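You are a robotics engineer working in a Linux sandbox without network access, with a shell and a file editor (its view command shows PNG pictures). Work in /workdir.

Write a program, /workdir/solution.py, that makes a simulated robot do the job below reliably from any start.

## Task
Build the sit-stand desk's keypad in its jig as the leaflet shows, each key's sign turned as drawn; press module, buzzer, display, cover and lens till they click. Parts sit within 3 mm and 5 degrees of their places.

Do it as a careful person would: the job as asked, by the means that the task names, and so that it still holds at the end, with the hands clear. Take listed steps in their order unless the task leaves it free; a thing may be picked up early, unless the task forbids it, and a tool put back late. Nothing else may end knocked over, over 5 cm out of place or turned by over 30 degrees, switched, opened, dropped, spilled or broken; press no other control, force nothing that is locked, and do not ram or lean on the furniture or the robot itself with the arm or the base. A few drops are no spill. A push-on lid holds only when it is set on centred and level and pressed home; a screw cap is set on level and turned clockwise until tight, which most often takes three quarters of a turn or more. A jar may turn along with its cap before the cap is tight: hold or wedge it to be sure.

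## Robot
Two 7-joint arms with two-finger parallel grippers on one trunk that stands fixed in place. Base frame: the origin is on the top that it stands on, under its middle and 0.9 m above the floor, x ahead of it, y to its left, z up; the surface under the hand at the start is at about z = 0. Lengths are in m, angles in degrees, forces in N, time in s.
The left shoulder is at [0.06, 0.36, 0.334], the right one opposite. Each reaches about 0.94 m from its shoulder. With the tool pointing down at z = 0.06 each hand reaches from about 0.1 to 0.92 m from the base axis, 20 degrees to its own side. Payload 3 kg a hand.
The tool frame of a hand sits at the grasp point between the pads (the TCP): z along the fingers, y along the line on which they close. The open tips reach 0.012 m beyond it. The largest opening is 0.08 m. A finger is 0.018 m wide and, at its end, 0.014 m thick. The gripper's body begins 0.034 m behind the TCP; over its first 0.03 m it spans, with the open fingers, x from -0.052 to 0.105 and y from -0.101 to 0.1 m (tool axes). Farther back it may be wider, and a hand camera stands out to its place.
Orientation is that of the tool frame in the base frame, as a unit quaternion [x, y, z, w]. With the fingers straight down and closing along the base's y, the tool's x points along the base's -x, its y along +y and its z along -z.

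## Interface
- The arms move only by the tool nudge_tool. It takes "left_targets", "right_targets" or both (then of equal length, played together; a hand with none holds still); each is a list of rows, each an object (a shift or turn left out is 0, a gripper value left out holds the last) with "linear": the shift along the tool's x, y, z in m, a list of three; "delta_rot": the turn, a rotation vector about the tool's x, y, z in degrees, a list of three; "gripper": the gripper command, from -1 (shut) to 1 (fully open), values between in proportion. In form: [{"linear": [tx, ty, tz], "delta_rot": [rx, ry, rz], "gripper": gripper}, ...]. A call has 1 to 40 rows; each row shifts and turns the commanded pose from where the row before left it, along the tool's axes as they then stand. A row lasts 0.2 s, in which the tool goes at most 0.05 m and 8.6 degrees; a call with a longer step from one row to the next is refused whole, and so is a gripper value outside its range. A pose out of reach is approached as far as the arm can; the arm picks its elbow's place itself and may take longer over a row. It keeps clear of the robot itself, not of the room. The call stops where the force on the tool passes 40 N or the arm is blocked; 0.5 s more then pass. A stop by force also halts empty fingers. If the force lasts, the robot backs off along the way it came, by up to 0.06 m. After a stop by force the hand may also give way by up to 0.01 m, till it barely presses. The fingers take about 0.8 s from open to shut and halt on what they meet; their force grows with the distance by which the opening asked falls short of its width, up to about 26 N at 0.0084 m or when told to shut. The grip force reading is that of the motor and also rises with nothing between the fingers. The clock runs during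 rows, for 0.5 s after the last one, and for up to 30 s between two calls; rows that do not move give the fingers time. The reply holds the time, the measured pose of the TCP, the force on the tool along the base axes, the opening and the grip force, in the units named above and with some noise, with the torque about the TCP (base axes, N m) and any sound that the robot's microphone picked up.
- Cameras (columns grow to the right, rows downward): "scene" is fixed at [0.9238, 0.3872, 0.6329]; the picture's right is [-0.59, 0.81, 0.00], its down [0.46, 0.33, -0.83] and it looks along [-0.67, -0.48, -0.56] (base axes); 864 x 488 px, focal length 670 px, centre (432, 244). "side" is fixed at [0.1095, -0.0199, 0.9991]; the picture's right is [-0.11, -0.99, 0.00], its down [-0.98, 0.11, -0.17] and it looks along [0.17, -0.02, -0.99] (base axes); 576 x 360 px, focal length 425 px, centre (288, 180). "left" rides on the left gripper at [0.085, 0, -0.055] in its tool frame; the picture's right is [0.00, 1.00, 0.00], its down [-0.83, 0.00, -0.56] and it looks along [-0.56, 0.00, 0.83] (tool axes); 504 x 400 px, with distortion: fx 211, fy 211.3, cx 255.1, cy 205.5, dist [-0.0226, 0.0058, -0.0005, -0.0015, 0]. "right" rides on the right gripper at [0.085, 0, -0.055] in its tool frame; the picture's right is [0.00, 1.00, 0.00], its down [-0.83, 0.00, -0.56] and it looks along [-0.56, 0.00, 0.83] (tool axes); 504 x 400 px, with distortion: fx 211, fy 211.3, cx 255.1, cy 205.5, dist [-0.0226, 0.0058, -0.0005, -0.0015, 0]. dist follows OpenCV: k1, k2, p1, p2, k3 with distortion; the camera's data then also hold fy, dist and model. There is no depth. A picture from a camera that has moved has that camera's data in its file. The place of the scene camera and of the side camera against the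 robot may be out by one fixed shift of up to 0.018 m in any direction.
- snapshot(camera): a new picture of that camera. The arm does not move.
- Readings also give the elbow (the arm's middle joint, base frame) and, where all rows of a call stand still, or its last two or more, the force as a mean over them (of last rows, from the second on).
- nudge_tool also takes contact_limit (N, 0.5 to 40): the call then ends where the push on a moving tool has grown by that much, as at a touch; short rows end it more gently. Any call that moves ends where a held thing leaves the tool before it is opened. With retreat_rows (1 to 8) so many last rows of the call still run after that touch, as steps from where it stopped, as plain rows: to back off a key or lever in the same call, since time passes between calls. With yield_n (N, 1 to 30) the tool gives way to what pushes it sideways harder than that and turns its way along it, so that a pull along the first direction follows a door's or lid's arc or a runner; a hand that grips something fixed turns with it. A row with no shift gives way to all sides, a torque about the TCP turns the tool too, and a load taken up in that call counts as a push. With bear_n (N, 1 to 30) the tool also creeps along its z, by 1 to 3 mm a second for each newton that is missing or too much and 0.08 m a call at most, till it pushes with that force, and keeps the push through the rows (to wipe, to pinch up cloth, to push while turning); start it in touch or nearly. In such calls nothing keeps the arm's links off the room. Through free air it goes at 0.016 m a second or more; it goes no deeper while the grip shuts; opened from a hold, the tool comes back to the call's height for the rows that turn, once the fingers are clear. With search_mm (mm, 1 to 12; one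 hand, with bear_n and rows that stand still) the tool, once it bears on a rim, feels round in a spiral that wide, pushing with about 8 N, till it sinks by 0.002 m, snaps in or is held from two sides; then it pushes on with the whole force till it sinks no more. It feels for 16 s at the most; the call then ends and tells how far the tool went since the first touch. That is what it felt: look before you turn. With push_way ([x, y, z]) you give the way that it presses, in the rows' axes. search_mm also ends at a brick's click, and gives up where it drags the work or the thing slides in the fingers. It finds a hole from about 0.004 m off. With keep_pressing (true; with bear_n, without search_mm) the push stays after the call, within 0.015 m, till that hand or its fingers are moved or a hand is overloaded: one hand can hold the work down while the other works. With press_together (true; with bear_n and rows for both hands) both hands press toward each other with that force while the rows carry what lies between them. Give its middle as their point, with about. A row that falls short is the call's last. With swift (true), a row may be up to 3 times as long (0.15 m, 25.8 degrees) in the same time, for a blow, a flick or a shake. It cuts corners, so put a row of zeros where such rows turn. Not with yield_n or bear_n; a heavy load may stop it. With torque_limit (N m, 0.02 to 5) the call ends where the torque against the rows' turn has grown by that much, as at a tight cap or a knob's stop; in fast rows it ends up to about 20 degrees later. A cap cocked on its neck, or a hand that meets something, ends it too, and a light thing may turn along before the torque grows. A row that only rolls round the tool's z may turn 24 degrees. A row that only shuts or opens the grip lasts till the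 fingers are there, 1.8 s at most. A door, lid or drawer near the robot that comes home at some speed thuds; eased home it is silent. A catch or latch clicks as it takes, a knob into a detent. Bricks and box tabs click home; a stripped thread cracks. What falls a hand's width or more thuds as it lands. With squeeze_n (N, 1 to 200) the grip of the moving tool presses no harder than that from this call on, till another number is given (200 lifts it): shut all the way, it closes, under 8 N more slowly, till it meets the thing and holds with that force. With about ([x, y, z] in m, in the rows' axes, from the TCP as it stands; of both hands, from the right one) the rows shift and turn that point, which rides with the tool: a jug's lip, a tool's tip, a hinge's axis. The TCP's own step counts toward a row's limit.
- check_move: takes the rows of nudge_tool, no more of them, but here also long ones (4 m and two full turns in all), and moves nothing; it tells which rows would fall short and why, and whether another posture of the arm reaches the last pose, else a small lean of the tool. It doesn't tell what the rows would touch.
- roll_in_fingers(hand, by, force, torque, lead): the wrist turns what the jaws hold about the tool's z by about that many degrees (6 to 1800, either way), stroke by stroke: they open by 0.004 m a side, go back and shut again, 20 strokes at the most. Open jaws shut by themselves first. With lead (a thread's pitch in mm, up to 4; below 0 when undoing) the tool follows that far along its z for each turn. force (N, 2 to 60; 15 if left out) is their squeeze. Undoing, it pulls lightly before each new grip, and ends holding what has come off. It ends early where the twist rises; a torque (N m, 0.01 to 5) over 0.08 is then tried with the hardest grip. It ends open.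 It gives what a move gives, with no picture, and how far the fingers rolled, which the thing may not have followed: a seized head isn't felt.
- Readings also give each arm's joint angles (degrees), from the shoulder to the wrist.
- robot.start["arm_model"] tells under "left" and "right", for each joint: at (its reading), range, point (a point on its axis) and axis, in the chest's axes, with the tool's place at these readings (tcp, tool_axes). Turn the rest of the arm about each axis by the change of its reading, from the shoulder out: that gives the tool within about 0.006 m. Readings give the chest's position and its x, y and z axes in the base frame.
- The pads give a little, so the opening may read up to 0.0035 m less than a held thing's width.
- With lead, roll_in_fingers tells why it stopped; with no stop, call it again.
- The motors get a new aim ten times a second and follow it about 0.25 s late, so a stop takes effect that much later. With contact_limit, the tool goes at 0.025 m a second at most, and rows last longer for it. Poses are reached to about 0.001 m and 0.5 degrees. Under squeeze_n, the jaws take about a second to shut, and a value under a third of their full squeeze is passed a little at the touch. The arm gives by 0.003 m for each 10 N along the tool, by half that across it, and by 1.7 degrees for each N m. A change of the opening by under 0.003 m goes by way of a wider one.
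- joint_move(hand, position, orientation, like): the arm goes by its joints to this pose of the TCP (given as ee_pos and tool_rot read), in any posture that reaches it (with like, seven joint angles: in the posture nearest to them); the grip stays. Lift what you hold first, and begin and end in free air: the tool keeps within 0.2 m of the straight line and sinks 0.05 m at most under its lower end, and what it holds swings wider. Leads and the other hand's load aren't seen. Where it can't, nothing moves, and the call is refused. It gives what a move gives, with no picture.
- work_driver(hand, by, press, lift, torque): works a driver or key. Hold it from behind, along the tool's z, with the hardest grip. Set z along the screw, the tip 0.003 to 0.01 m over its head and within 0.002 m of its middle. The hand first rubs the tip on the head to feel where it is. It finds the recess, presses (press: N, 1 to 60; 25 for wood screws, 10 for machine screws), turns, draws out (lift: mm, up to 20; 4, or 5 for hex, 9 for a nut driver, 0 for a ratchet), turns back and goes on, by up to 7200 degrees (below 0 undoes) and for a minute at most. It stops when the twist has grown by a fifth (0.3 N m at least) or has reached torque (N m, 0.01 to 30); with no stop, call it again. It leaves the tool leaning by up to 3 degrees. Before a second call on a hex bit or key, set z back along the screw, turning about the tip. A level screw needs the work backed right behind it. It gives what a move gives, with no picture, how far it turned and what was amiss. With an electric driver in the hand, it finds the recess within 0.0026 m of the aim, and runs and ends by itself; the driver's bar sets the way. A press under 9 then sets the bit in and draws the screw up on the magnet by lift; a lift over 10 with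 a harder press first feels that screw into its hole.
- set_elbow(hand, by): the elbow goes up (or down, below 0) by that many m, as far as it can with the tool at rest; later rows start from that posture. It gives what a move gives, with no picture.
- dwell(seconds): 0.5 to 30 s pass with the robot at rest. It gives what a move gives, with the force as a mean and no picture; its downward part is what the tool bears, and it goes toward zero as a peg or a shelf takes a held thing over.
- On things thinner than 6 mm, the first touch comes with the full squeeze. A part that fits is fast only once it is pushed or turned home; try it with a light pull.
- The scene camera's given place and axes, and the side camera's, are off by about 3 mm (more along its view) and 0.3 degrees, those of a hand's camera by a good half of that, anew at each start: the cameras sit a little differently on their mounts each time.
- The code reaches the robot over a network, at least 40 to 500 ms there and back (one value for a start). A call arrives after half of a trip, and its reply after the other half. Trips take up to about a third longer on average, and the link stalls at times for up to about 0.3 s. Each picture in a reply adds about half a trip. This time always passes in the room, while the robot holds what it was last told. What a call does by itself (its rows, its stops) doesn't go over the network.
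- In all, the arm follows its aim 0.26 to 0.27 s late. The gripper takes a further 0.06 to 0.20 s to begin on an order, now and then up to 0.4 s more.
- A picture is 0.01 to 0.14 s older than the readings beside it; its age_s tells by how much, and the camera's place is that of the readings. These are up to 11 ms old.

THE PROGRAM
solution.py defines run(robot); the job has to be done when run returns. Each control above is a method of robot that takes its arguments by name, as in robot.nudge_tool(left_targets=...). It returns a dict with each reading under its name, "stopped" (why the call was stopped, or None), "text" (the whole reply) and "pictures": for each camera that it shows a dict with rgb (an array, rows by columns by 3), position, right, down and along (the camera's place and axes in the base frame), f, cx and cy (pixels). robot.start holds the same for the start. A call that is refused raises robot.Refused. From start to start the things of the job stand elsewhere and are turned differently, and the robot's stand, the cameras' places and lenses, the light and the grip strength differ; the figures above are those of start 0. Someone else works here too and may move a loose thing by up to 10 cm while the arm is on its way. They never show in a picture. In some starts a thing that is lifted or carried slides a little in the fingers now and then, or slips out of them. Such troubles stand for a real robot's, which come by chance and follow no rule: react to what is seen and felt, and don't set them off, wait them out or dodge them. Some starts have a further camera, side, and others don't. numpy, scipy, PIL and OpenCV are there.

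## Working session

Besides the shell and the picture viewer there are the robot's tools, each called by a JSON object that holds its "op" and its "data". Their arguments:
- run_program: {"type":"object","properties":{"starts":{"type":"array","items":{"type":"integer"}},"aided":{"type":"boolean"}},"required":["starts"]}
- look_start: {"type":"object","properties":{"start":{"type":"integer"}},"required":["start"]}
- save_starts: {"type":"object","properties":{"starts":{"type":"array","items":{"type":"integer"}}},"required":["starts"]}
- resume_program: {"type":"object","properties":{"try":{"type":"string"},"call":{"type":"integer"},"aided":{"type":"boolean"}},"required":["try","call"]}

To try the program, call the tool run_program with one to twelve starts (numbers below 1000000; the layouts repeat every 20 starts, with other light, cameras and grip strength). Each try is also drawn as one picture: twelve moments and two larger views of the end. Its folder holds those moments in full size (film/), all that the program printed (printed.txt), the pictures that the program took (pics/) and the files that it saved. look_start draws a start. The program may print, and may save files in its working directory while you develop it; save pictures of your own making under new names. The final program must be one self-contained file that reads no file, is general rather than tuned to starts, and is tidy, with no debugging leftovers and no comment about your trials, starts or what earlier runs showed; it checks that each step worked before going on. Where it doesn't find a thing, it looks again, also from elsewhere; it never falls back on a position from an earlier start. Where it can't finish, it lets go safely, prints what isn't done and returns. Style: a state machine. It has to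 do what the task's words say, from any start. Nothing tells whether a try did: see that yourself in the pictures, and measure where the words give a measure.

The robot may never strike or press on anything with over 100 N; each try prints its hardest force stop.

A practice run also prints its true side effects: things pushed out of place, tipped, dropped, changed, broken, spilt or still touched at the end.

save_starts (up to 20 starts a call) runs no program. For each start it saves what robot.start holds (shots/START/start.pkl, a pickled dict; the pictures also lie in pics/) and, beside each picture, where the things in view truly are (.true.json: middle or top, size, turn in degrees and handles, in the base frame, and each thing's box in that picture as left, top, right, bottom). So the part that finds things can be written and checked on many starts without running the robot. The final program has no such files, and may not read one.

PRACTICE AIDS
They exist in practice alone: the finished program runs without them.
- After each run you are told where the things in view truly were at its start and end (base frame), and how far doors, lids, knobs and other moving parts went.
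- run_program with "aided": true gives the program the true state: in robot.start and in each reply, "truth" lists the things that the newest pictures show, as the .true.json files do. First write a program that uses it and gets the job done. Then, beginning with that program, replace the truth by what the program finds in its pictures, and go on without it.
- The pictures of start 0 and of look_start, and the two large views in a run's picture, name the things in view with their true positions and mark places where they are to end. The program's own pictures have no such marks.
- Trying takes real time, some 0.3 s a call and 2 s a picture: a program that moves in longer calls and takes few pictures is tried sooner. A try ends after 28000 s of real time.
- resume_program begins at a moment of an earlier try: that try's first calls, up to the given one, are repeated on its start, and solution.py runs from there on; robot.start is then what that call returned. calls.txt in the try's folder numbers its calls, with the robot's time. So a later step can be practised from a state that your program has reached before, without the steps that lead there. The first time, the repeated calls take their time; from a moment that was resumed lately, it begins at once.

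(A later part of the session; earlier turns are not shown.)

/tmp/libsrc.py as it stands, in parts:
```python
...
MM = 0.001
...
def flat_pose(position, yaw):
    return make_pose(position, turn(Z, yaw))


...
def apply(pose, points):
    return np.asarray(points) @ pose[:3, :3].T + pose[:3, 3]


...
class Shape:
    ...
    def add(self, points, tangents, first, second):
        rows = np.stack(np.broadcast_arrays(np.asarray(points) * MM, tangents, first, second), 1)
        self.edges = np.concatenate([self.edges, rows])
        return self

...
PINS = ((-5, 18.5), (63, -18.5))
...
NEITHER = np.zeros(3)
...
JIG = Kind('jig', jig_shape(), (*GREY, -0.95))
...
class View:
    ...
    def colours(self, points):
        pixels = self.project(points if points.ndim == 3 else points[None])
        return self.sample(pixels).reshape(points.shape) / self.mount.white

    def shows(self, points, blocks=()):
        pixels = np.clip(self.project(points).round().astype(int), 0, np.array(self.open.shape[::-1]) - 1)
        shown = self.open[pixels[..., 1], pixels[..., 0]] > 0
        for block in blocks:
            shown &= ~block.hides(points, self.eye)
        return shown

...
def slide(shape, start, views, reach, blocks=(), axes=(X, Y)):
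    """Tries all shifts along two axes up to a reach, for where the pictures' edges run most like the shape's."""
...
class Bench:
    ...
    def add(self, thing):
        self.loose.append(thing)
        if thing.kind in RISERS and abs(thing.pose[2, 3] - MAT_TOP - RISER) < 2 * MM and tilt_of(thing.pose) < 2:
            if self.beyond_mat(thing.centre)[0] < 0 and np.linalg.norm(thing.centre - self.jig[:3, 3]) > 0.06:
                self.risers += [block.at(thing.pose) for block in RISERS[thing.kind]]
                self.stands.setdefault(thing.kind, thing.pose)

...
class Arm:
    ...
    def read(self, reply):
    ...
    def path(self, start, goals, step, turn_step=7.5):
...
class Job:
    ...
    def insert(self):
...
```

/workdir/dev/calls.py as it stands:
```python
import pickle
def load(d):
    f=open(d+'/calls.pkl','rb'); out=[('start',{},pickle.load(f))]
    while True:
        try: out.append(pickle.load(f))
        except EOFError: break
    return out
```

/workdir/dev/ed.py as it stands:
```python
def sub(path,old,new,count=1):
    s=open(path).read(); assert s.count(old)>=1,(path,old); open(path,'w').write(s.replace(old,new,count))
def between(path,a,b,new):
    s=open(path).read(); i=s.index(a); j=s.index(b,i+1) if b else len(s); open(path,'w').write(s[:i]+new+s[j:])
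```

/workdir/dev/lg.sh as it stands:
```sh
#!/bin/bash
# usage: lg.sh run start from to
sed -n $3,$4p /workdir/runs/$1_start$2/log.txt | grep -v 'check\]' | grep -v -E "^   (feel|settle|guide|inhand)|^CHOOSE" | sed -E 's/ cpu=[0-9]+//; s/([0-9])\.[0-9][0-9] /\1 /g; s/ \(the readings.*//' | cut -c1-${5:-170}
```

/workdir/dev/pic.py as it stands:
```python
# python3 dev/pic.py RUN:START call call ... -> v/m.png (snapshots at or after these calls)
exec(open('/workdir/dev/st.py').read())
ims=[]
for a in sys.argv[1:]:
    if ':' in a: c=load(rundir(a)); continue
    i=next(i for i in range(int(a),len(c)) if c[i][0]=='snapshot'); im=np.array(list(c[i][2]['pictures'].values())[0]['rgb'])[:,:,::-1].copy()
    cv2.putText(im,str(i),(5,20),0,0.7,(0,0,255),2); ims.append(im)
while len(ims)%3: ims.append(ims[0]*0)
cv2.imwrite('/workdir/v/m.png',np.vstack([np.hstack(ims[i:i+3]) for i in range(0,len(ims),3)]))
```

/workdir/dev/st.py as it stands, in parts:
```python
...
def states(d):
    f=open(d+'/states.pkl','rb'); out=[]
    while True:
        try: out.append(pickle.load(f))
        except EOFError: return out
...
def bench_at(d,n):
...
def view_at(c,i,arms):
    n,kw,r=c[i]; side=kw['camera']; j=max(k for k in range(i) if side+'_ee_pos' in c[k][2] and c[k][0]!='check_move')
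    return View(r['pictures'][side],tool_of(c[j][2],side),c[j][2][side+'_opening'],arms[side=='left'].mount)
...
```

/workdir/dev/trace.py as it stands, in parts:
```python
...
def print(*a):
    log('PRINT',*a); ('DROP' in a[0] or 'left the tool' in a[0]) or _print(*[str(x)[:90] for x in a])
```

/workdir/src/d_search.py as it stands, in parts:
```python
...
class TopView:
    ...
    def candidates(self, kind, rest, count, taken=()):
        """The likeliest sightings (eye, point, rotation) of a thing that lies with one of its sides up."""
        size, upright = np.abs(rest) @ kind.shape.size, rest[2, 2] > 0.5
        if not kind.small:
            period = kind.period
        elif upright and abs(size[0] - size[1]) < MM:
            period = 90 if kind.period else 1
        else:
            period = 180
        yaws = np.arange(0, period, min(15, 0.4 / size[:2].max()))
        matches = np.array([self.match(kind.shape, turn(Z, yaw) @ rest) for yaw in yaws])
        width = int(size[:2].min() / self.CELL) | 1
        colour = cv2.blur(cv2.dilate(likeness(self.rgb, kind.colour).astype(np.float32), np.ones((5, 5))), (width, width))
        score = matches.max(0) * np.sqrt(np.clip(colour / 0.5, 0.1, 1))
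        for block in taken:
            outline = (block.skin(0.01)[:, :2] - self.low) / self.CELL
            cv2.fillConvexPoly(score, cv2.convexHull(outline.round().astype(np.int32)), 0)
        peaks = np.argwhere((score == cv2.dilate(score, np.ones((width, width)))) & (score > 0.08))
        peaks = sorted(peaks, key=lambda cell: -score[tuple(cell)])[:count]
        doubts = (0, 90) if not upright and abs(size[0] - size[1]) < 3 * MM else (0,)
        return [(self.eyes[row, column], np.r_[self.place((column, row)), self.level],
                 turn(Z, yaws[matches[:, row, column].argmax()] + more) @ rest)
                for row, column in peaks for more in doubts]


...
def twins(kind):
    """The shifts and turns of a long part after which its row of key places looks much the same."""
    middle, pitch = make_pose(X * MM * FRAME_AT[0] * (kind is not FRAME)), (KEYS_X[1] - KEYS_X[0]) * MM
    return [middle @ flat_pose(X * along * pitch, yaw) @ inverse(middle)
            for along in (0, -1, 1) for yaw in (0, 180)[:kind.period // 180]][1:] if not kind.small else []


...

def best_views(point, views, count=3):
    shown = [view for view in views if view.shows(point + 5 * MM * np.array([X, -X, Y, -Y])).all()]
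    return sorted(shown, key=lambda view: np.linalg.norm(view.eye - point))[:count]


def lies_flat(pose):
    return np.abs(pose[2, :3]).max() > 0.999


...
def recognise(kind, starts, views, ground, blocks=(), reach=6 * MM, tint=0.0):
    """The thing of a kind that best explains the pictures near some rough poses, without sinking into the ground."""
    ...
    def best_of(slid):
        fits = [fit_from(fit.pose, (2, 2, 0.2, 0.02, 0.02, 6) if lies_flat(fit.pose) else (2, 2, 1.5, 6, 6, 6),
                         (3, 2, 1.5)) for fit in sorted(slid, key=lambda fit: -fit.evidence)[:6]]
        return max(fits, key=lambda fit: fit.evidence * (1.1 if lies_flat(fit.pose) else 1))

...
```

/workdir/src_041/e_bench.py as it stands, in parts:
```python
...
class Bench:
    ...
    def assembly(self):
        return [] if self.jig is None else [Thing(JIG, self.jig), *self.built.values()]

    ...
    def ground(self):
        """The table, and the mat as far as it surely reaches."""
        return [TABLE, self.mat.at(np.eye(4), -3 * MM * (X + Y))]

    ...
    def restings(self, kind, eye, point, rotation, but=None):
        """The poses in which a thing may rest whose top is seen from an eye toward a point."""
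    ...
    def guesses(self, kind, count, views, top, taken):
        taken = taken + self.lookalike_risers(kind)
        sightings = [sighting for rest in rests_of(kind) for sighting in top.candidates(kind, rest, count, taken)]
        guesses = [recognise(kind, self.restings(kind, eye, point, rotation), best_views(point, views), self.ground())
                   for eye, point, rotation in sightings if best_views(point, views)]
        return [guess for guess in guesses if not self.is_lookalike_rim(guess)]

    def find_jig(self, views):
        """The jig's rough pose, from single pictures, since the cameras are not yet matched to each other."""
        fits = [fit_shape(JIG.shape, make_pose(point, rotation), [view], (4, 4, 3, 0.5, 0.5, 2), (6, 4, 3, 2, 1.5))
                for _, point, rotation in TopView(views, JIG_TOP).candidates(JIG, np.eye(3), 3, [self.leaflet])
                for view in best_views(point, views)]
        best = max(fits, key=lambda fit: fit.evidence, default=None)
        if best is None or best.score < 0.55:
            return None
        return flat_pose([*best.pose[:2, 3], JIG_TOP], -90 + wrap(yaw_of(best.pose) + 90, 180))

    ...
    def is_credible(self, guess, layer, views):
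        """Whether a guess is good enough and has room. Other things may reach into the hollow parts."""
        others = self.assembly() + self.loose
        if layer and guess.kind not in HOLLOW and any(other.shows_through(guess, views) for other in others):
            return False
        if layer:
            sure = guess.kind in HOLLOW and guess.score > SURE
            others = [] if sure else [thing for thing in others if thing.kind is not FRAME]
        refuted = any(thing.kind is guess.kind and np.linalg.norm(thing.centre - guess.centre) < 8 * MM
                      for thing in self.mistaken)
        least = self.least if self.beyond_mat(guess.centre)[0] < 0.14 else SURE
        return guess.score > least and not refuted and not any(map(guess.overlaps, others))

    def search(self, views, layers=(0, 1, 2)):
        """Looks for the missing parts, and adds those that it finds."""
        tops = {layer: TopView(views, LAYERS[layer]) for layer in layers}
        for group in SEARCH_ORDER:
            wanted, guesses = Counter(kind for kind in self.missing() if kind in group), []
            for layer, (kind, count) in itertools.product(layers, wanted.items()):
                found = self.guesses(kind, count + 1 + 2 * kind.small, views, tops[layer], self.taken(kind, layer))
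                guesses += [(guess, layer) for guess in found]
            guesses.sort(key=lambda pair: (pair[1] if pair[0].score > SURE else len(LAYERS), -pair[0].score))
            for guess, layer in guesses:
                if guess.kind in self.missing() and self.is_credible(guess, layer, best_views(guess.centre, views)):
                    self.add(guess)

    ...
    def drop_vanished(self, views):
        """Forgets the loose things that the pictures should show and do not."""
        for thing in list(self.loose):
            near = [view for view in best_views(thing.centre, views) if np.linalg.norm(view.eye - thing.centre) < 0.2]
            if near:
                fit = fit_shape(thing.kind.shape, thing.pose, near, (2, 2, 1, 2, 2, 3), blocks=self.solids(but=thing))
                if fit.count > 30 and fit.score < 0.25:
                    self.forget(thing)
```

View /workdir/v/m.png

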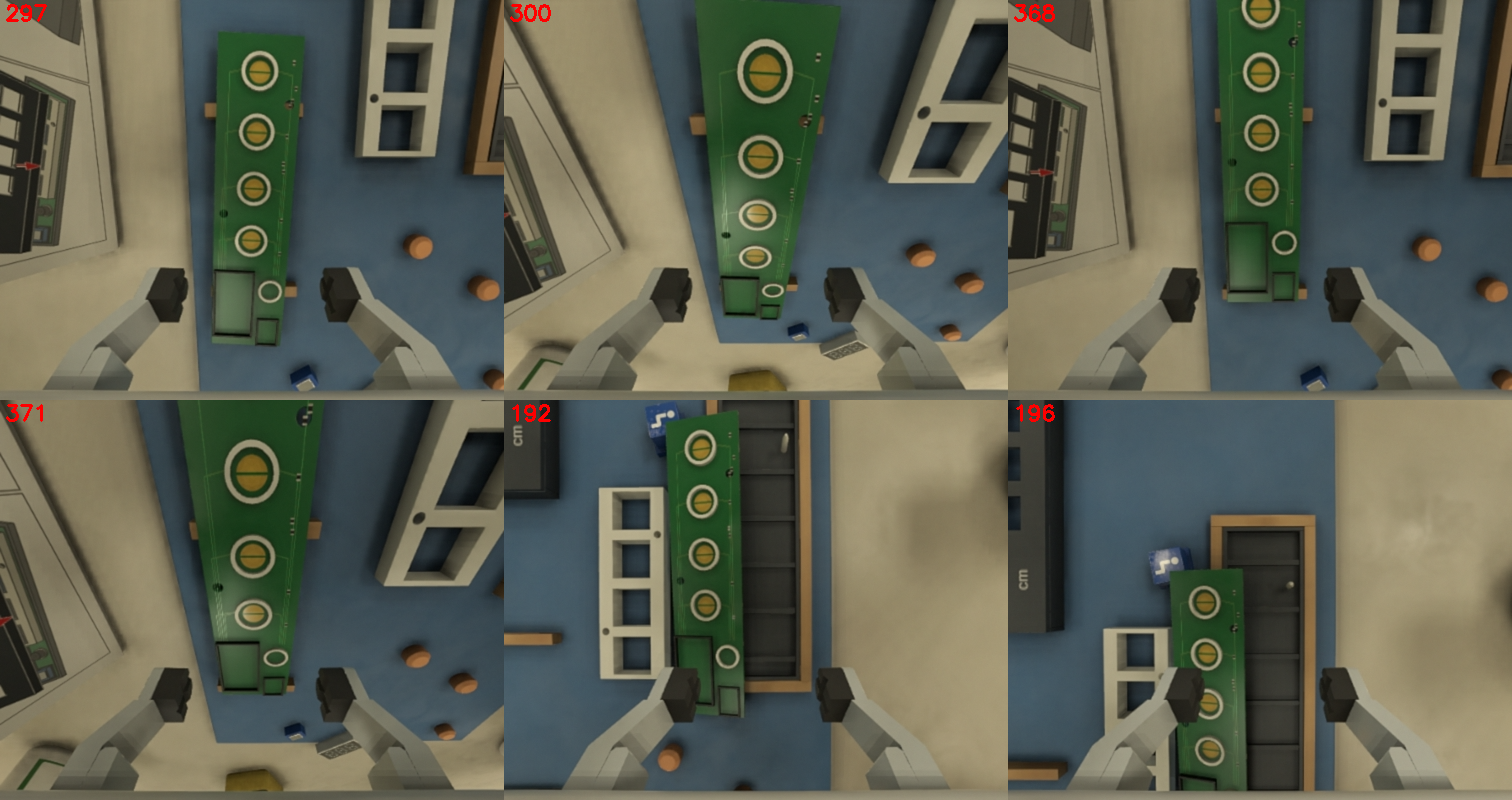

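```bash
cd /workdir && python3 - <<'E'
import sys; sys.path.insert(0,'dev')
from ed import *
sub('src/d_search.py','''    if not kind.small:
        other = best_of(slide(shape, fit.pose @ twin, views, reach, blocks) for twin in twins(kind))
        fit = max(fit, other, key=lambda fit: fit.evidence)
''','''    for _ in range(0 if kind.small else 3):
        other = best_of(slide(shape, fit.pose @ twin, views, reach, blocks) for twin in [np.eye(4), *twins(kind)])
        if other.evidence < 1.03 * fit.evidence:
            break
        fit = other
''')
sub('src/d_search.py','''def best_views(point, views, count=3):
    shown = [view for view in views if view.shows(point + 5 * MM * np.array([X, -X, Y, -Y])).all()]
    return sorted(shown, key=lambda view: np.linalg.norm(view.eye - point))[:count]
''','''def best_views(kind, point, views):
    """The nearest pictures that show a small thing at a point, or a good part of a long one."""
    around = np.array([X, -X, Y, -Y])
    shown = [view for view in views if view.shows(point + 5 * MM * around).all()
             or not kind.small and view.shows(point + 40 * MM * around).sum() > 1]
    return sorted(shown, key=lambda view: np.linalg.norm(view.eye - point))[:3]
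''')
sub('src/e_bench.py','''        guesses = [recognise(kind, self.restings(kind, eye, point, rotation), best_views(point, views), self.ground())
                   for eye, point, rotation in sightings if best_views(point, views)]
''','''        guesses = [recognise(kind, self.restings(kind, eye, point, rotation), near, self.ground())
                   for eye, point, rotation in sightings if (near := best_views(kind, point, views))]
''')
sub('src/e_bench.py',"for view in best_views(point, views)]","for view in best_views(JIG, point, views)]")
sub('src/e_bench.py',"self.is_credible(guess, layer, best_views(guess.centre, views))","self.is_credible(guess, layer, views)")
sub('src/e_bench.py','''        others = self.assembly() + self.loose
        if layer and guess.kind''','''        others, views = self.assembly() + self.loose, best_views(guess.kind, guess.centre, views)
        if layer and guess.kind''')
sub('src/e_bench.py','''            near = [view for view in best_views(thing.centre, views) if np.linalg.norm(view.eye - thing.centre) < 0.2]
''','''            near = [view for view in best_views(thing.kind, thing.centre, views)
                    if np.linalg.norm(view.eye - thing.centre) < 0.2]
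''')
E
grep -n best_views src/*.py dev/*.py | grep -v "^dev/[a-z][0-9]"; cat /tmp/s40.txt /tmp/s40.err; cat dev/lib.py
```

```text
src/d_search.py:194:def best_views(kind, point, views):
src/e_bench.py:213:                   for eye, point, rotation in sightings if (near := best_views(kind, point, views))]
src/e_bench.py:220:                for view in best_views(JIG, point, views)]
src/e_bench.py:234:        others, views = self.assembly() + self.loose, best_views(guess.kind, guess.centre, views)
src/e_bench.py:293:            near = [view for view in best_views(thing.kind, thing.centre, views)
dev/look.py:22:    W=[view_at(c,i,arms) for i in range(*span) if c[i][0]=='snapshot'] if span else best_views(apply(P,kind.shape.centre),V)
dev/sv.py:24:        W=best_views(t.centre,V); n=[len(v.outline(t.kind.shape,t.pose,())[0]) for v in W]
040_start100 #236 v2 13s miss 2
      old ['BAD key dome [313.  66.  25.] e15.1 tilt 76/0 dy0 s0.49']
      new ['BAD key dome [313.  66.  25.] e15.1 tilt 75/0 dy0 s0.48']
040_start100 #244 v18 31s miss 1
      old []
      new [] [2 same]
040_start101 #688 v2 10s miss 1
      old ['ok cover 0.69']
      new ['ok cover 0.72'] [2 same]
 [1 same]
# offline access to the program's library
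import glob as _g, pickle, sys, time
_OFFLINE=True
for _f in sorted(_g.glob('/workdir/src/[a-z]_*.py')):
    pass
_src=''.join(open(f).read() for f in sorted(_g.glob('/workdir/src/[a-z]_*.py')))
open('/tmp/libsrc.py','w').write(_src)
exec(compile(_src,'/tmp/libsrc.py','exec'))
sys.path.insert(0,'/workdir/dev')
from mont import mont, lab
NAMES={'circuit board':'board','radio module':'module','buzzer':'buzzer','height display':'display','key dome':'dome','key frame':'frame','arrow keycap':'arrow','sit keycap':'sit','stand keycap':'stand','keypad cover':'cover','display lens':'lens'}
def pp(P): return ' '.join('%.2f'%v for v in np.r_[P[:3,3]*1e3,turn_of(P[:3,:3]@turn(Z,-yaw_of(P)))[:2],yaw_of(P)])
def tool_of(r,side): return make_pose(r[side+'_ee_pos'],Rotation.from_quat(r[side+'_tool_rot']).as_matrix())
def draw(view,items,centre=None,half=45,z=5,gain=1.6,blocks=()):
    """items: list of (shape,pose). zoomed crop with the model's edge points"""
    c=view.project(np.array([items[0][1][:3,3] if centre is None else centre]))[0]
    hx,hy=(half,half) if np.isscalar(half) else half
    M=np.array([[z,0,hx*z-z*c[0]],[0,z,hy*z-z*c[1]]],float)
    im=cv2.convertScaleAbs(cv2.warpAffine(view.rgb[:,:,::-1].copy(),M,(int(2*hx*z),int(2*hy*z)),flags=cv2.INTER_CUBIC),alpha=gain)
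    for shape,pose in items:
        if shape is None: continue
        p,t=shape.seen_from(apply(inverse(pose),view.eye)); p=apply(pose,p)
        if not len(p): continue
        sh=view.shows(p,blocks)
        for (u,v),s in zip(view.project(p),sh):
            cv2.circle(im,(int(round((z*u+M[0,2]))),int(round(z*v+M[1,2]))),1,(0,0,255) if s else (255,0,0),-1)
    return im
```

```bash
cd /workdir && pkill -f srch.py; python3 - <<'E'
import sys; sys.path.insert(0,'dev')
from ed import *
between('src/d_search.py',"def best_views(","def lies_flat",'''def best_views(point, views, small=True):
    """The nearest pictures that show a small thing at a point, or a good part of a long one."""
    around = np.array([X, -X, Y, -Y])
    shown = [view for view in views if view.shows(point + 5 * MM * around).all()
             or not small and view.shows(point + 40 * MM * around).sum() > 1]
    return sorted(shown, key=lambda view: np.linalg.norm(view.eye - point))[:3]


''')
sub('src/e_bench.py',"best_views(kind, point, views)","best_views(point, views, kind.small)")
sub('src/e_bench.py',"best_views(JIG, point, views)","best_views(point, views)")
sub('src/e_bench.py',"best_views(guess.kind, guess.centre, views)","best_views(guess.centre, views, guess.kind.small)")
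sub('src/e_bench.py','''            near = [view for view in best_views(thing.kind, thing.centre, views)
                    if np.linalg.norm(view.eye - thing.centre) < 0.2]
''','''            near = [view for view in best_views(thing.centre, views) if np.linalg.norm(view.eye - thing.centre) < 0.2]
''')
E
(nohup python3 dev/srch.py /tmp/s41.txt 041 040 039 > /tmp/s41.err 2>&1 &); sleep 560; cat /tmp/s41.txt /tmp/s41.err
```

```text
041_start100 #151 v2 20s miss 2
      old ['ok circuit board 0.88', 'BAD stand key [326. -26.  42.] e45.5 tilt 85/0 dy124 s0.54']
      new ['ok circuit board 0.89', 'BAD stand key [326. -28.  39.] e44.6 tilt 87/0 dy145 s0.48']
041_start100 #168 v2 10s miss 1
      old ['BAD stand key [361.  20.  41.] e34.2 tilt 111/0 dy39 s0.49']
      new ['BAD stand key [361.  20.  41.] e34.2 tilt 111/0 dy51 s0.49']
041_start100 #186 v2 10s miss 1
      old []
      new []
041_start100 #221 v2 22s miss 3
      old ['BAD circuit board [306. -62.  26.] e58.0 tilt 2/2 dy180 s0.86', 'BAD key dome [397.  26.  25.] e82.6 tilt 90/0 dy0 s0.73', 'BAD stand key [290.  57.  29.] e92.7 tilt 90/0 dy130 s0.52']
      new ['ok circuit board 0.84', 'ok stand key 0.75', 'BAD key dome [397.  26.  25.] e82.5 tilt 90/0 dy0 s0.73']
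041_start100 #247 v2 9s miss 1
      old []
      new ['ok stand key 0.65']
041_start100 #265 v2 8s miss 2
      old ['BAD stand key [304.  86.  32.] e106.8 tilt 67/0 dy51 s0.69', 'BAD key dome [408.  28.  21.] e80.9 tilt 107/0 dy0 s0.61']
      new ['ok stand key 0.70', 'BAD key dome [408.  28.  21.] e80.8 tilt 107/0 dy0 s0.61']
041_start100 #282 v2 7s miss 1
      old []
      new ['ok stand key 0.65']
041_start100 #300 v2 9s miss 2
      old []
      new ['ok stand key 0.70', 'BAD key dome [408.  28.  20.] e80.5 tilt 109/0 dy0 s0.57']
041_start100 #343 v2 22s miss 3
      old ['ok circuit board 0.86', 'BAD stand key [319.  59.  38.] e80.2 tilt 90/0 dy111 s0.53']
      new ['ok circuit board 0.86', 'ok key dome 0.72', 'ok stand key 0.56']
041_start100 #361 v2 9s miss 2
      old ['BAD key dome [363. 243.  26.] e18.5 tilt 159/0 dy0 s0.63']
      new ['ok stand key 0.58', 'ok key dome 0.56'] [0 same]
041_start102 #180 v2 13s miss 1
      old ['ok circuit board 0.92']
      new ['ok circuit board 0.93'] [4 same]
041_start103 #315 v2 11s miss 1
      old ['ok circuit board 0.81']
      new ['ok circuit board 0.80'] [3 same]
041_start105 #218 v2 12s miss 1
      old ['ok circuit board 0.89']
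      new ['ok circuit board 0.88']
041_start105 #251 v2 12s miss 1
      old ['ok circuit board 0.91']
      new ['ok circuit board 0.92']
041_start105 #282 v2 9s miss 1
      old ['ok circuit board 0.85']
      new ['ok circuit board 0.84'] [1 same]
 [2 same]
041_start109 #188 v2 10s miss 1
      old ['BAD circuit board [287.  21.  28.] e58.1 tilt 11/11 dy179 s0.90']
      new ['ok circuit board 0.89']
041_start109 #222 v2 11s miss 1
      old ['ok circuit board 0.91']
      new ['ok circuit board 0.90'] [2 same]
041_start111 #126 v18 12s miss 1
      old ['BAD display [234.  33.  25.] e296.9 tilt 159/0 dy80 s0.50']
      new ['ok display 0.49']
041_start111 #225 v2 11s miss 1
      old ['ok circuit board 0.92']
      new ['ok circuit board 0.82']
041_start111 #285 v2 10s miss 1
      old ['ok circuit board 0.88']
      new ['ok circuit board 0.82']
041_start111 #302 v2 5s miss 1
      old ['BAD display [330. -28.  25.] e373.8 tilt 176/0 dy50 s0.53']
      new ['BAD display [330. -28.  25.] e373.8 tilt 176/0 dy58 s0.53']
041_start111 #320 v2 12s miss 2
      old ['ok key frame 0.63']
      new ['ok key frame 0.63']
041_start111 #355 v2 18s miss 2
      old ['ok circuit board 0.82']
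      new ['ok circuit board 0.82']
041_start111 #386 v2 13s miss 2
      old ['ok circuit board 0.85']
      new ['ok circuit board 0.85']
041_start111 #420 v2 16s miss 2
      old ['ok circuit board 0.88']
      new ['ok circuit board 0.88'] [0 same]
041_start112 #219 v2 10s miss 1
      old ['ok circuit board 0.92']
      new ['ok circuit board 0.89'] [1 same]
041_start114 #152 v2 13s miss 1
      old ['ok circuit board 0.55']
      new ['ok circuit board 0.54']
041_start114 #218 v2 8s miss 1
      old ['ok circuit board 0.91']
      new ['ok circuit board 0.92'] [3 same]
041_start115 #152 v2 11s miss 1
      old ['ok circuit board 0.92']
      new ['ok circuit board 0.93'] [1 same]
 [2 same]
041_start118 #196 v1 1s miss 1
      old ['ok key dome 0.82']
      new ['ok key dome 0.80'] [2 same]
040_start100 #236 v2 11s miss 2
      old ['BAD key dome [313.  66.  25.] e15.1 tilt 76/0 dy0 s0.49']
      new ['BAD key dome [313.  66.  25.] e15.1 tilt 75/0 dy0 s0.48']
040_start100 #244 v18 27s miss 1
      old []
      new [] [2 same]
040_start101 #688 v2 9s miss 1
      old ['ok cover 0.69']
      new ['ok cover 0.72'] [2 same]
 [1 same]
040_start103 #256 v2 9s miss 1
      old []
      new []
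040_start103 #264 v18 34s miss 2
      old ['ok circuit board 0.85', 'ok arrow key 0.64']
      new ['ok circuit board 0.86', 'ok arrow key 0.69']
040_start103 #608 v1 2s miss 1
      old ['ok key dome 0.78']
      new ['ok key dome 0.77'] [4 same]
040_start104 #306 v2 2s miss 1
      old ['ok buzzer 0.74']
      new ['ok buzzer 0.75']
040_start104 #589 v2 2s miss 1
      old ['ok key dome 0.72']
      new ['ok key dome 0.73']
040_start104 #863 v2 11s miss 1
      old ['ok cover 0.63']
      new ['ok cover 0.64'] [3 same]
040_start105 #151 v2 10s miss 1
      old ['ok circuit board 0.92']
      new ['ok circuit board 0.91']
040_start105 #191 v2 11s miss 1
      old []
      new ['ok circuit board 0.72']
040_start105 #199 v18 23s miss 1
      old []
      new ['ok circuit board 0.77']
040_start105 #431 v2 8s miss 1
      old ['BAD circuit board [309.  44.  26.] e57.8 tilt 33/38 dy179 s0.41']
      new ['ok circuit board 0.66']
040_start105 #853 v2 10s miss 1
      old []
      new ['ok circuit board 0.61'] [0 same]
040_start106 #151 v2 10s miss 1
      old ['ok circuit board 0.87']
      new ['ok circuit board 0.92']
040_start106 #221 v2 5s miss 1
      old ['ok radio module 0.86']
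      new ['ok radio module 0.85']
040_start106 #391 v2 5s miss 1
      old ['ok display 0.88']
      new ['ok display 0.87']
040_start106 #932 v2 8s miss 1
      old ['ok cover 0.79']
      new ['ok cover 0.82'] [4 same]
040_start107 #151 v2 9s miss 1
      old ['BAD circuit board [358.  76.  21.] e58.4 tilt 2/0 dy180 s0.70']
      new ['ok circuit board 0.87']
040_start107 #389 v2 5s miss 1
      old []
      new []
040_start107 #398 v18 11s miss 1
      old []
      new ['BAD radio module [238. 134.  22.] e3.0 tilt 25/10 dy3 s0.62'] [1 same]
040_start108 #223 v1 1s miss 1
      old ['BAD buzzer [235.  40.  32.] e142.4 tilt 90/0 dy0 s0.49']
      new ['BAD buzzer [235.  40.  32.] e142.3 tilt 90/0 dy0 s0.49']
040_start108 #311 v2 5s miss 1
      old ['ok display 0.84']
      new ['ok display 0.85']
040_start108 #786 v1 4s miss 1
      old []
      new []
040_start108 #799 v18 11s miss 1
      old ['ok stand key 0.72']
      new ['ok stand key 0.71']
040_start108 #951 v2 10s miss 1
      old ['ok cover 0.68']
      new ['ok cover 0.72'] [4 same]
/040_start97 #220 v2 3s miss 1
      old ['BAD buzzer [192.   8.  15.] e37.1 tilt 110/0 dy0 s0.52']
      new ['BAD buzzer [223.  24.  22.] e1.4 tilt 16/0 dy0 s0.61']
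/040_start97 #280 v2 2s miss 1
      old ['BAD buzzer [190. 139.  26.] e119.5 tilt 103/0 dy0 s0.55']
      new ['BAD buzzer [189. 140.  26.] e119.7 tilt 103/0 dy0 s0.54']
/040_start97 #306 v2 3s miss 1
      old ['BAD buzzer [205. 145.  25.] e121.4 tilt 112/0 dy0 s0.54']
      new ['BAD buzzer [198. 170.  25.] e147.6 tilt 90/0 dy0 s0.67']
/040_start97 #486 v1 2s miss 1
      old []
      new []
/040_start97 #491 v18 7s miss 1
      old ['BAD buzzer [309. 513.   6.] e496.1 tilt 90/0 dy0 s0.48']
      new ['ok buzzer 0.67'] [1 same]
/040_start98 #136 v2 3s miss 1
      old ['ok key frame 0.97']
      new ['ok key frame 0.96']
/040_start98 #552 v2 3s miss 1
      old ['ok key frame 0.95']
      new ['ok key frame 0.91']
/040_start98 #703 v2 8s miss 1
      old []
      new []
/040_start98 #712 v18 17s miss 1
      old []
      new []
/040_start98 #1022 v2 9s miss 1
      old ['BAD arrow key [353.  81.  22.] e3.2 tilt 90/101 dy0 s0.47']
      new ['BAD arrow key [353.  81.  22.] e3.2 tilt 90/101 dy0 s0.48']
/040_start98 #1213 v2 10s miss 1
      old ['ok cover 0.63']
      new ['ok cover 0.74'] [4 same]
/040_start99 #152 v2 8s miss 1
      old ['ok circuit board 0.82']
      new ['ok circuit board 0.87']
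/040_start99 #303 v2 5s miss 1
      old ['BAD display [299.  94.  14.] e9.9 tilt 0/33 dy1 s0.51']
      new ['BAD display [299.  94.  14.] e9.9 tilt 0/33 dy1 s0.51']
/040_start99 #561 v2 5s miss 1
      old ['ok key frame 0.89']
      new ['ok key frame 0.75'] [1 same]
 [1 same]
/039_start77 #353 v2 3s miss 2
      old ['ok key dome 0.71']
      new ['ok key dome 0.71']
/039_start77 #397 v18 9s miss 1
      old ['ok key dome 0.65']
      new ['ok key dome 0.66']
/039_start77 #606 v2 2s miss 1
      old ['ok key dome 0.69']
      new ['ok key dome 0.70']
/039_start77 #645 v2 2s miss 1
      old ['ok key dome 0.59']
      new ['ok key dome 0.58']
/039_start77 #960 v2 10s miss 1
      old []
      new ['ok cover 0.79'] [1 same]
 [2 same]
/039_start81 #126 v18 15s miss 1
      old []
      new []
/039_start81 #1069 v2 9s miss 1
      old ['ok cover 0.83']
      new ['ok cover 0.85'] [0 same]
 [1 same]
 [3 same]
 [2 same]
/039_start95 #1333 v1 1s miss 1
      old ['BAD key dome [273. 131.  14.] e0.4 tilt 180/0 dy0 s0.97']
      new ['BAD key dome [273. 131.  14.] e0.4 tilt 180/0 dy0 s0.98'] [0 same]
done
```

```bash
cd /workdir && python3 dev/pic.py 041:100 221 226 265 040:97 280 306 040:99 303; dev/lg.sh 041 100 21 197 130 | grep -E "found|measure|vanish|PRINT|PICK|SEARCH"
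```

```text
   measure circuit board 430 85 17 0 0 -90 0 moved 0.9 2
PICK #137 t=165.6 right circuit board
PRINT circuit board: DROP
SEARCH #151 t=184.1 right circuit board
   vanished stand key 357 -5 9 0 0 141.76
   found circuit board 345 28 24 -2 -2 -90 0.88
   found stand key 318 -26 41 1 85 17 0.54
   measure stand key 318 -26 41 1 85 17 0 moved 0.0 2
SEARCH #168 t=214.5 right circuit board
   found stand key 368 19 43 -0 -111 -179 0.49
   measure stand key 368 19 43 -0 -111 -179 0 moved 0.0 2
SEARCH #186 t=241.0 right circuit board
   measure circuit board 345 28 23 -2 -2 -90 0 moved 0.4 2
PICK #206 t=268.5 right circuit board
PRINT circuit board: DROP
SEARCH #221 t=288.6 right circuit board
   vanished key dome 304 58 9 0 0 0.00
   found circuit board 306 -62 25 -1 0 88 0.86
   found key dome 397 21 24 -89 0 -0 0.73
   found stand key 282 56 29 -0 89 -89 0.52
   measure circuit board 307 -3 23 -1 0 -90 0 moved 58.1 2
   measure stand key 282 56 29 -0 89 -89 0 moved 0.0 2
SEARCH #247 t=328.4 right circuit board
   measure circuit board 307 -4 23 -1 0 -90 0 moved 0.1 2
   vanished key dome 397 21 24 -89 0 -0.60
SEARCH #265 t=359.5 right circuit board
   found stand key 310 85 29 0 -67 90 0.69
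   found key dome 407 23 22 -107 -0 0 0.61
   measure stand key 310 85 29 0 -67 90 0 moved 0.0 2
SEARCH #282 t=384.1 right circuit board
   measure circuit board 307 -4 23 -1 0 -90 0 moved 0.1 2
   vanished key dome 407 23 22 -107 -0 0.05
SEARCH #300 t=408.0 right circuit board
   measure circuit board 307 -4 23 -1 0 -91 0 moved 0.2 2
PICK #317 t=426.8 right circuit board
PRINT circuit board: the fingers met something on the way down
   measure circuit board 307 -3 22 -1 0 -91 0 moved 0.3 2
PICK #329 t=436.7 right circuit board
   [340 nudge] stopped in row 3 (right hand): the held thing left the tool; the commanded pose is now the measured one
PRINT circuit board: stopped in row 3 (right hand): the held thing left the tool; the commanded pose is now the measured one
SEARCH #343 t=455.9 right circuit board
   found circuit board 321 -3 23 -2 -0 -103 0.86
   found stand key 311 60 38 21 87 -103 0.53
   measure stand key 311 60 38 21 87 -103 0 moved 0.0 2
SEARCH #361 t=496.4 right circuit board
   found key dome 362 244 30 159 -4 -3 0.63
   measure circuit board 321 -3 22 -2 -0 -103 0 moved 0.5 2
PICK #380 t=524.6 right circuit board
PRINT circuit board: the fingers did not get all the way down
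   measure circuit board 321 -3 22 -2 -0 -103 0 moved 0.2 2
PICK #396 t=538.8 right circuit board
   measure circuit board 430 85 17 0 0 -90 0 moved 0.8 2
PICK #424 t=566.8 right circuit board
```

View /workdir/v/m.png

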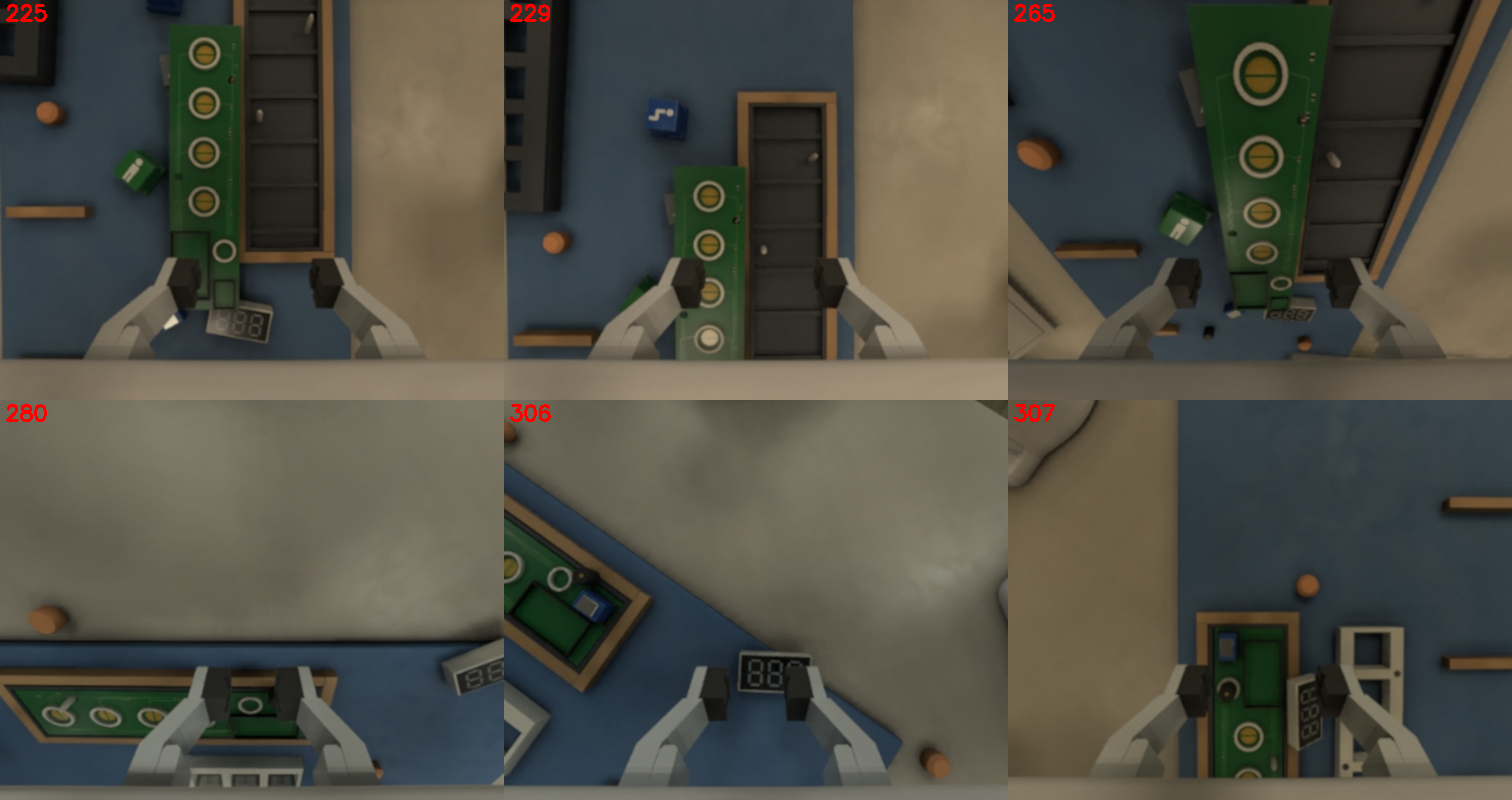

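```bash
cd /workdir && cat > dev/pins.py <<'E'
exec(open('/workdir/dev/st.py').read())
import multiprocessing as mp
cv2.setNumThreads(1)
def job(d):
    try:
        c=load(d); first=states(d)[0][0]; b,arms=bench_at(d,first)
    except Exception as e: return None
    V=[]
    for side,arm in zip(('right','left'),arms):
        V+=[view_at(c,i,arms) for i in [i for i in range(10,first) if c[i][0]=='snapshot' and c[i][1]['camera']==side][:9]]
    pins=np.array([(x,y,z) for x,y in PINS for z in (0,2,4,6)])*MM
    def br(P):
        return np.mean([v.colours(p[None]).mean() for p in apply(P,pins) for v in best_views(p,V)])
    return d[-12:],br(b.jig),br(b.jig@flat_pose(NEITHER,180))
if __name__=='__main__':
    D=[d for a in sys.argv[1:] for d in sorted(_g.glob('/workdir/runs/'+a+'_*'))]
    with mp.Pool(2) as p: R=[r for r in p.map(job,D) if r]
    r=np.array([x[1]/x[2] for x in R]); print(len(R),np.round(np.sort(r),2))
E
time python3 dev/pins.py 037 038 039 040 041
```

```text
60 [2.   2.   2.   2.01 2.02 2.04 2.05 2.06 2.09 2.09 2.16 2.19 2.19 2.19
 2.21 2.23 2.24 2.24 2.24 2.26 2.28 2.28 2.28 2.3  2.3  2.3  2.31 2.32
 2.32 2.33 2.33 2.33 2.34 2.35 2.36 2.36 2.37 2.38 2.38 2.38 2.39 2.39
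 2.39 2.4  2.4  2.4  2.4  2.42 2.42 2.42 2.42 2.43 2.43 2.44 2.45 2.47
 2.48 2.51 2.51 2.55]
real	0m7.781s
user	0m9.302s
sys	0m4.013s
```

```bash
cd /workdir && cat src/[a-z]_*.py > /tmp/all.py && awk 'length>120{print FILENAME": "FNR": "length}' src/*.py; python3 - <<'E'
import ast,re,collections
s=open('/tmp/all.py').read(); t=ast.parse(s)
words=collections.Counter(re.findall(r'[A-Za-z_]\w*',s))
defs=set()
for n in ast.walk(t):
    if isinstance(n,(ast.FunctionDef,ast.ClassDef)): defs.add(n.name)
    if isinstance(n,ast.Name) and isinstance(n.ctx,ast.Store): defs.add(n.id)
    if isinstance(n,ast.Attribute) and isinstance(n.ctx,ast.Store): defs.add(n.attr)
    if isinstance(n,ast.alias): defs.add(n.asname or n.name)
print([d for d in defs if words[d]==1])
for f in ast.walk(t):
    if isinstance(f,ast.FunctionDef):
        st={n.id for n in ast.walk(f) if isinstance(n,ast.Name) and isinstance(n.ctx,ast.Store)}|{a.arg for a in f.args.args}
        ld={n.id for n in ast.walk(f) if isinstance(n,ast.Name) and isinstance(n.ctx,ast.Load)}
        u=st-ld-{'_','self'}
        if u: print(f.name,u)
E
```

```text
src/d_search.py: 98: 122
src/e_bench.py: 95: 124
src/g_plan.py: 224: 126
src/g_plan.py: 246: 123
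src/g_plan.py: 327: 126
src/h_job.py: 386: 122
['review', 'choose_grasp', 'lay_down', 'check', 'next_step', 'inspect', 'pick', 'survey', 'find_leaflet', 'recover', 'reconsider', 'carry', 'press', 'clear_view']
```

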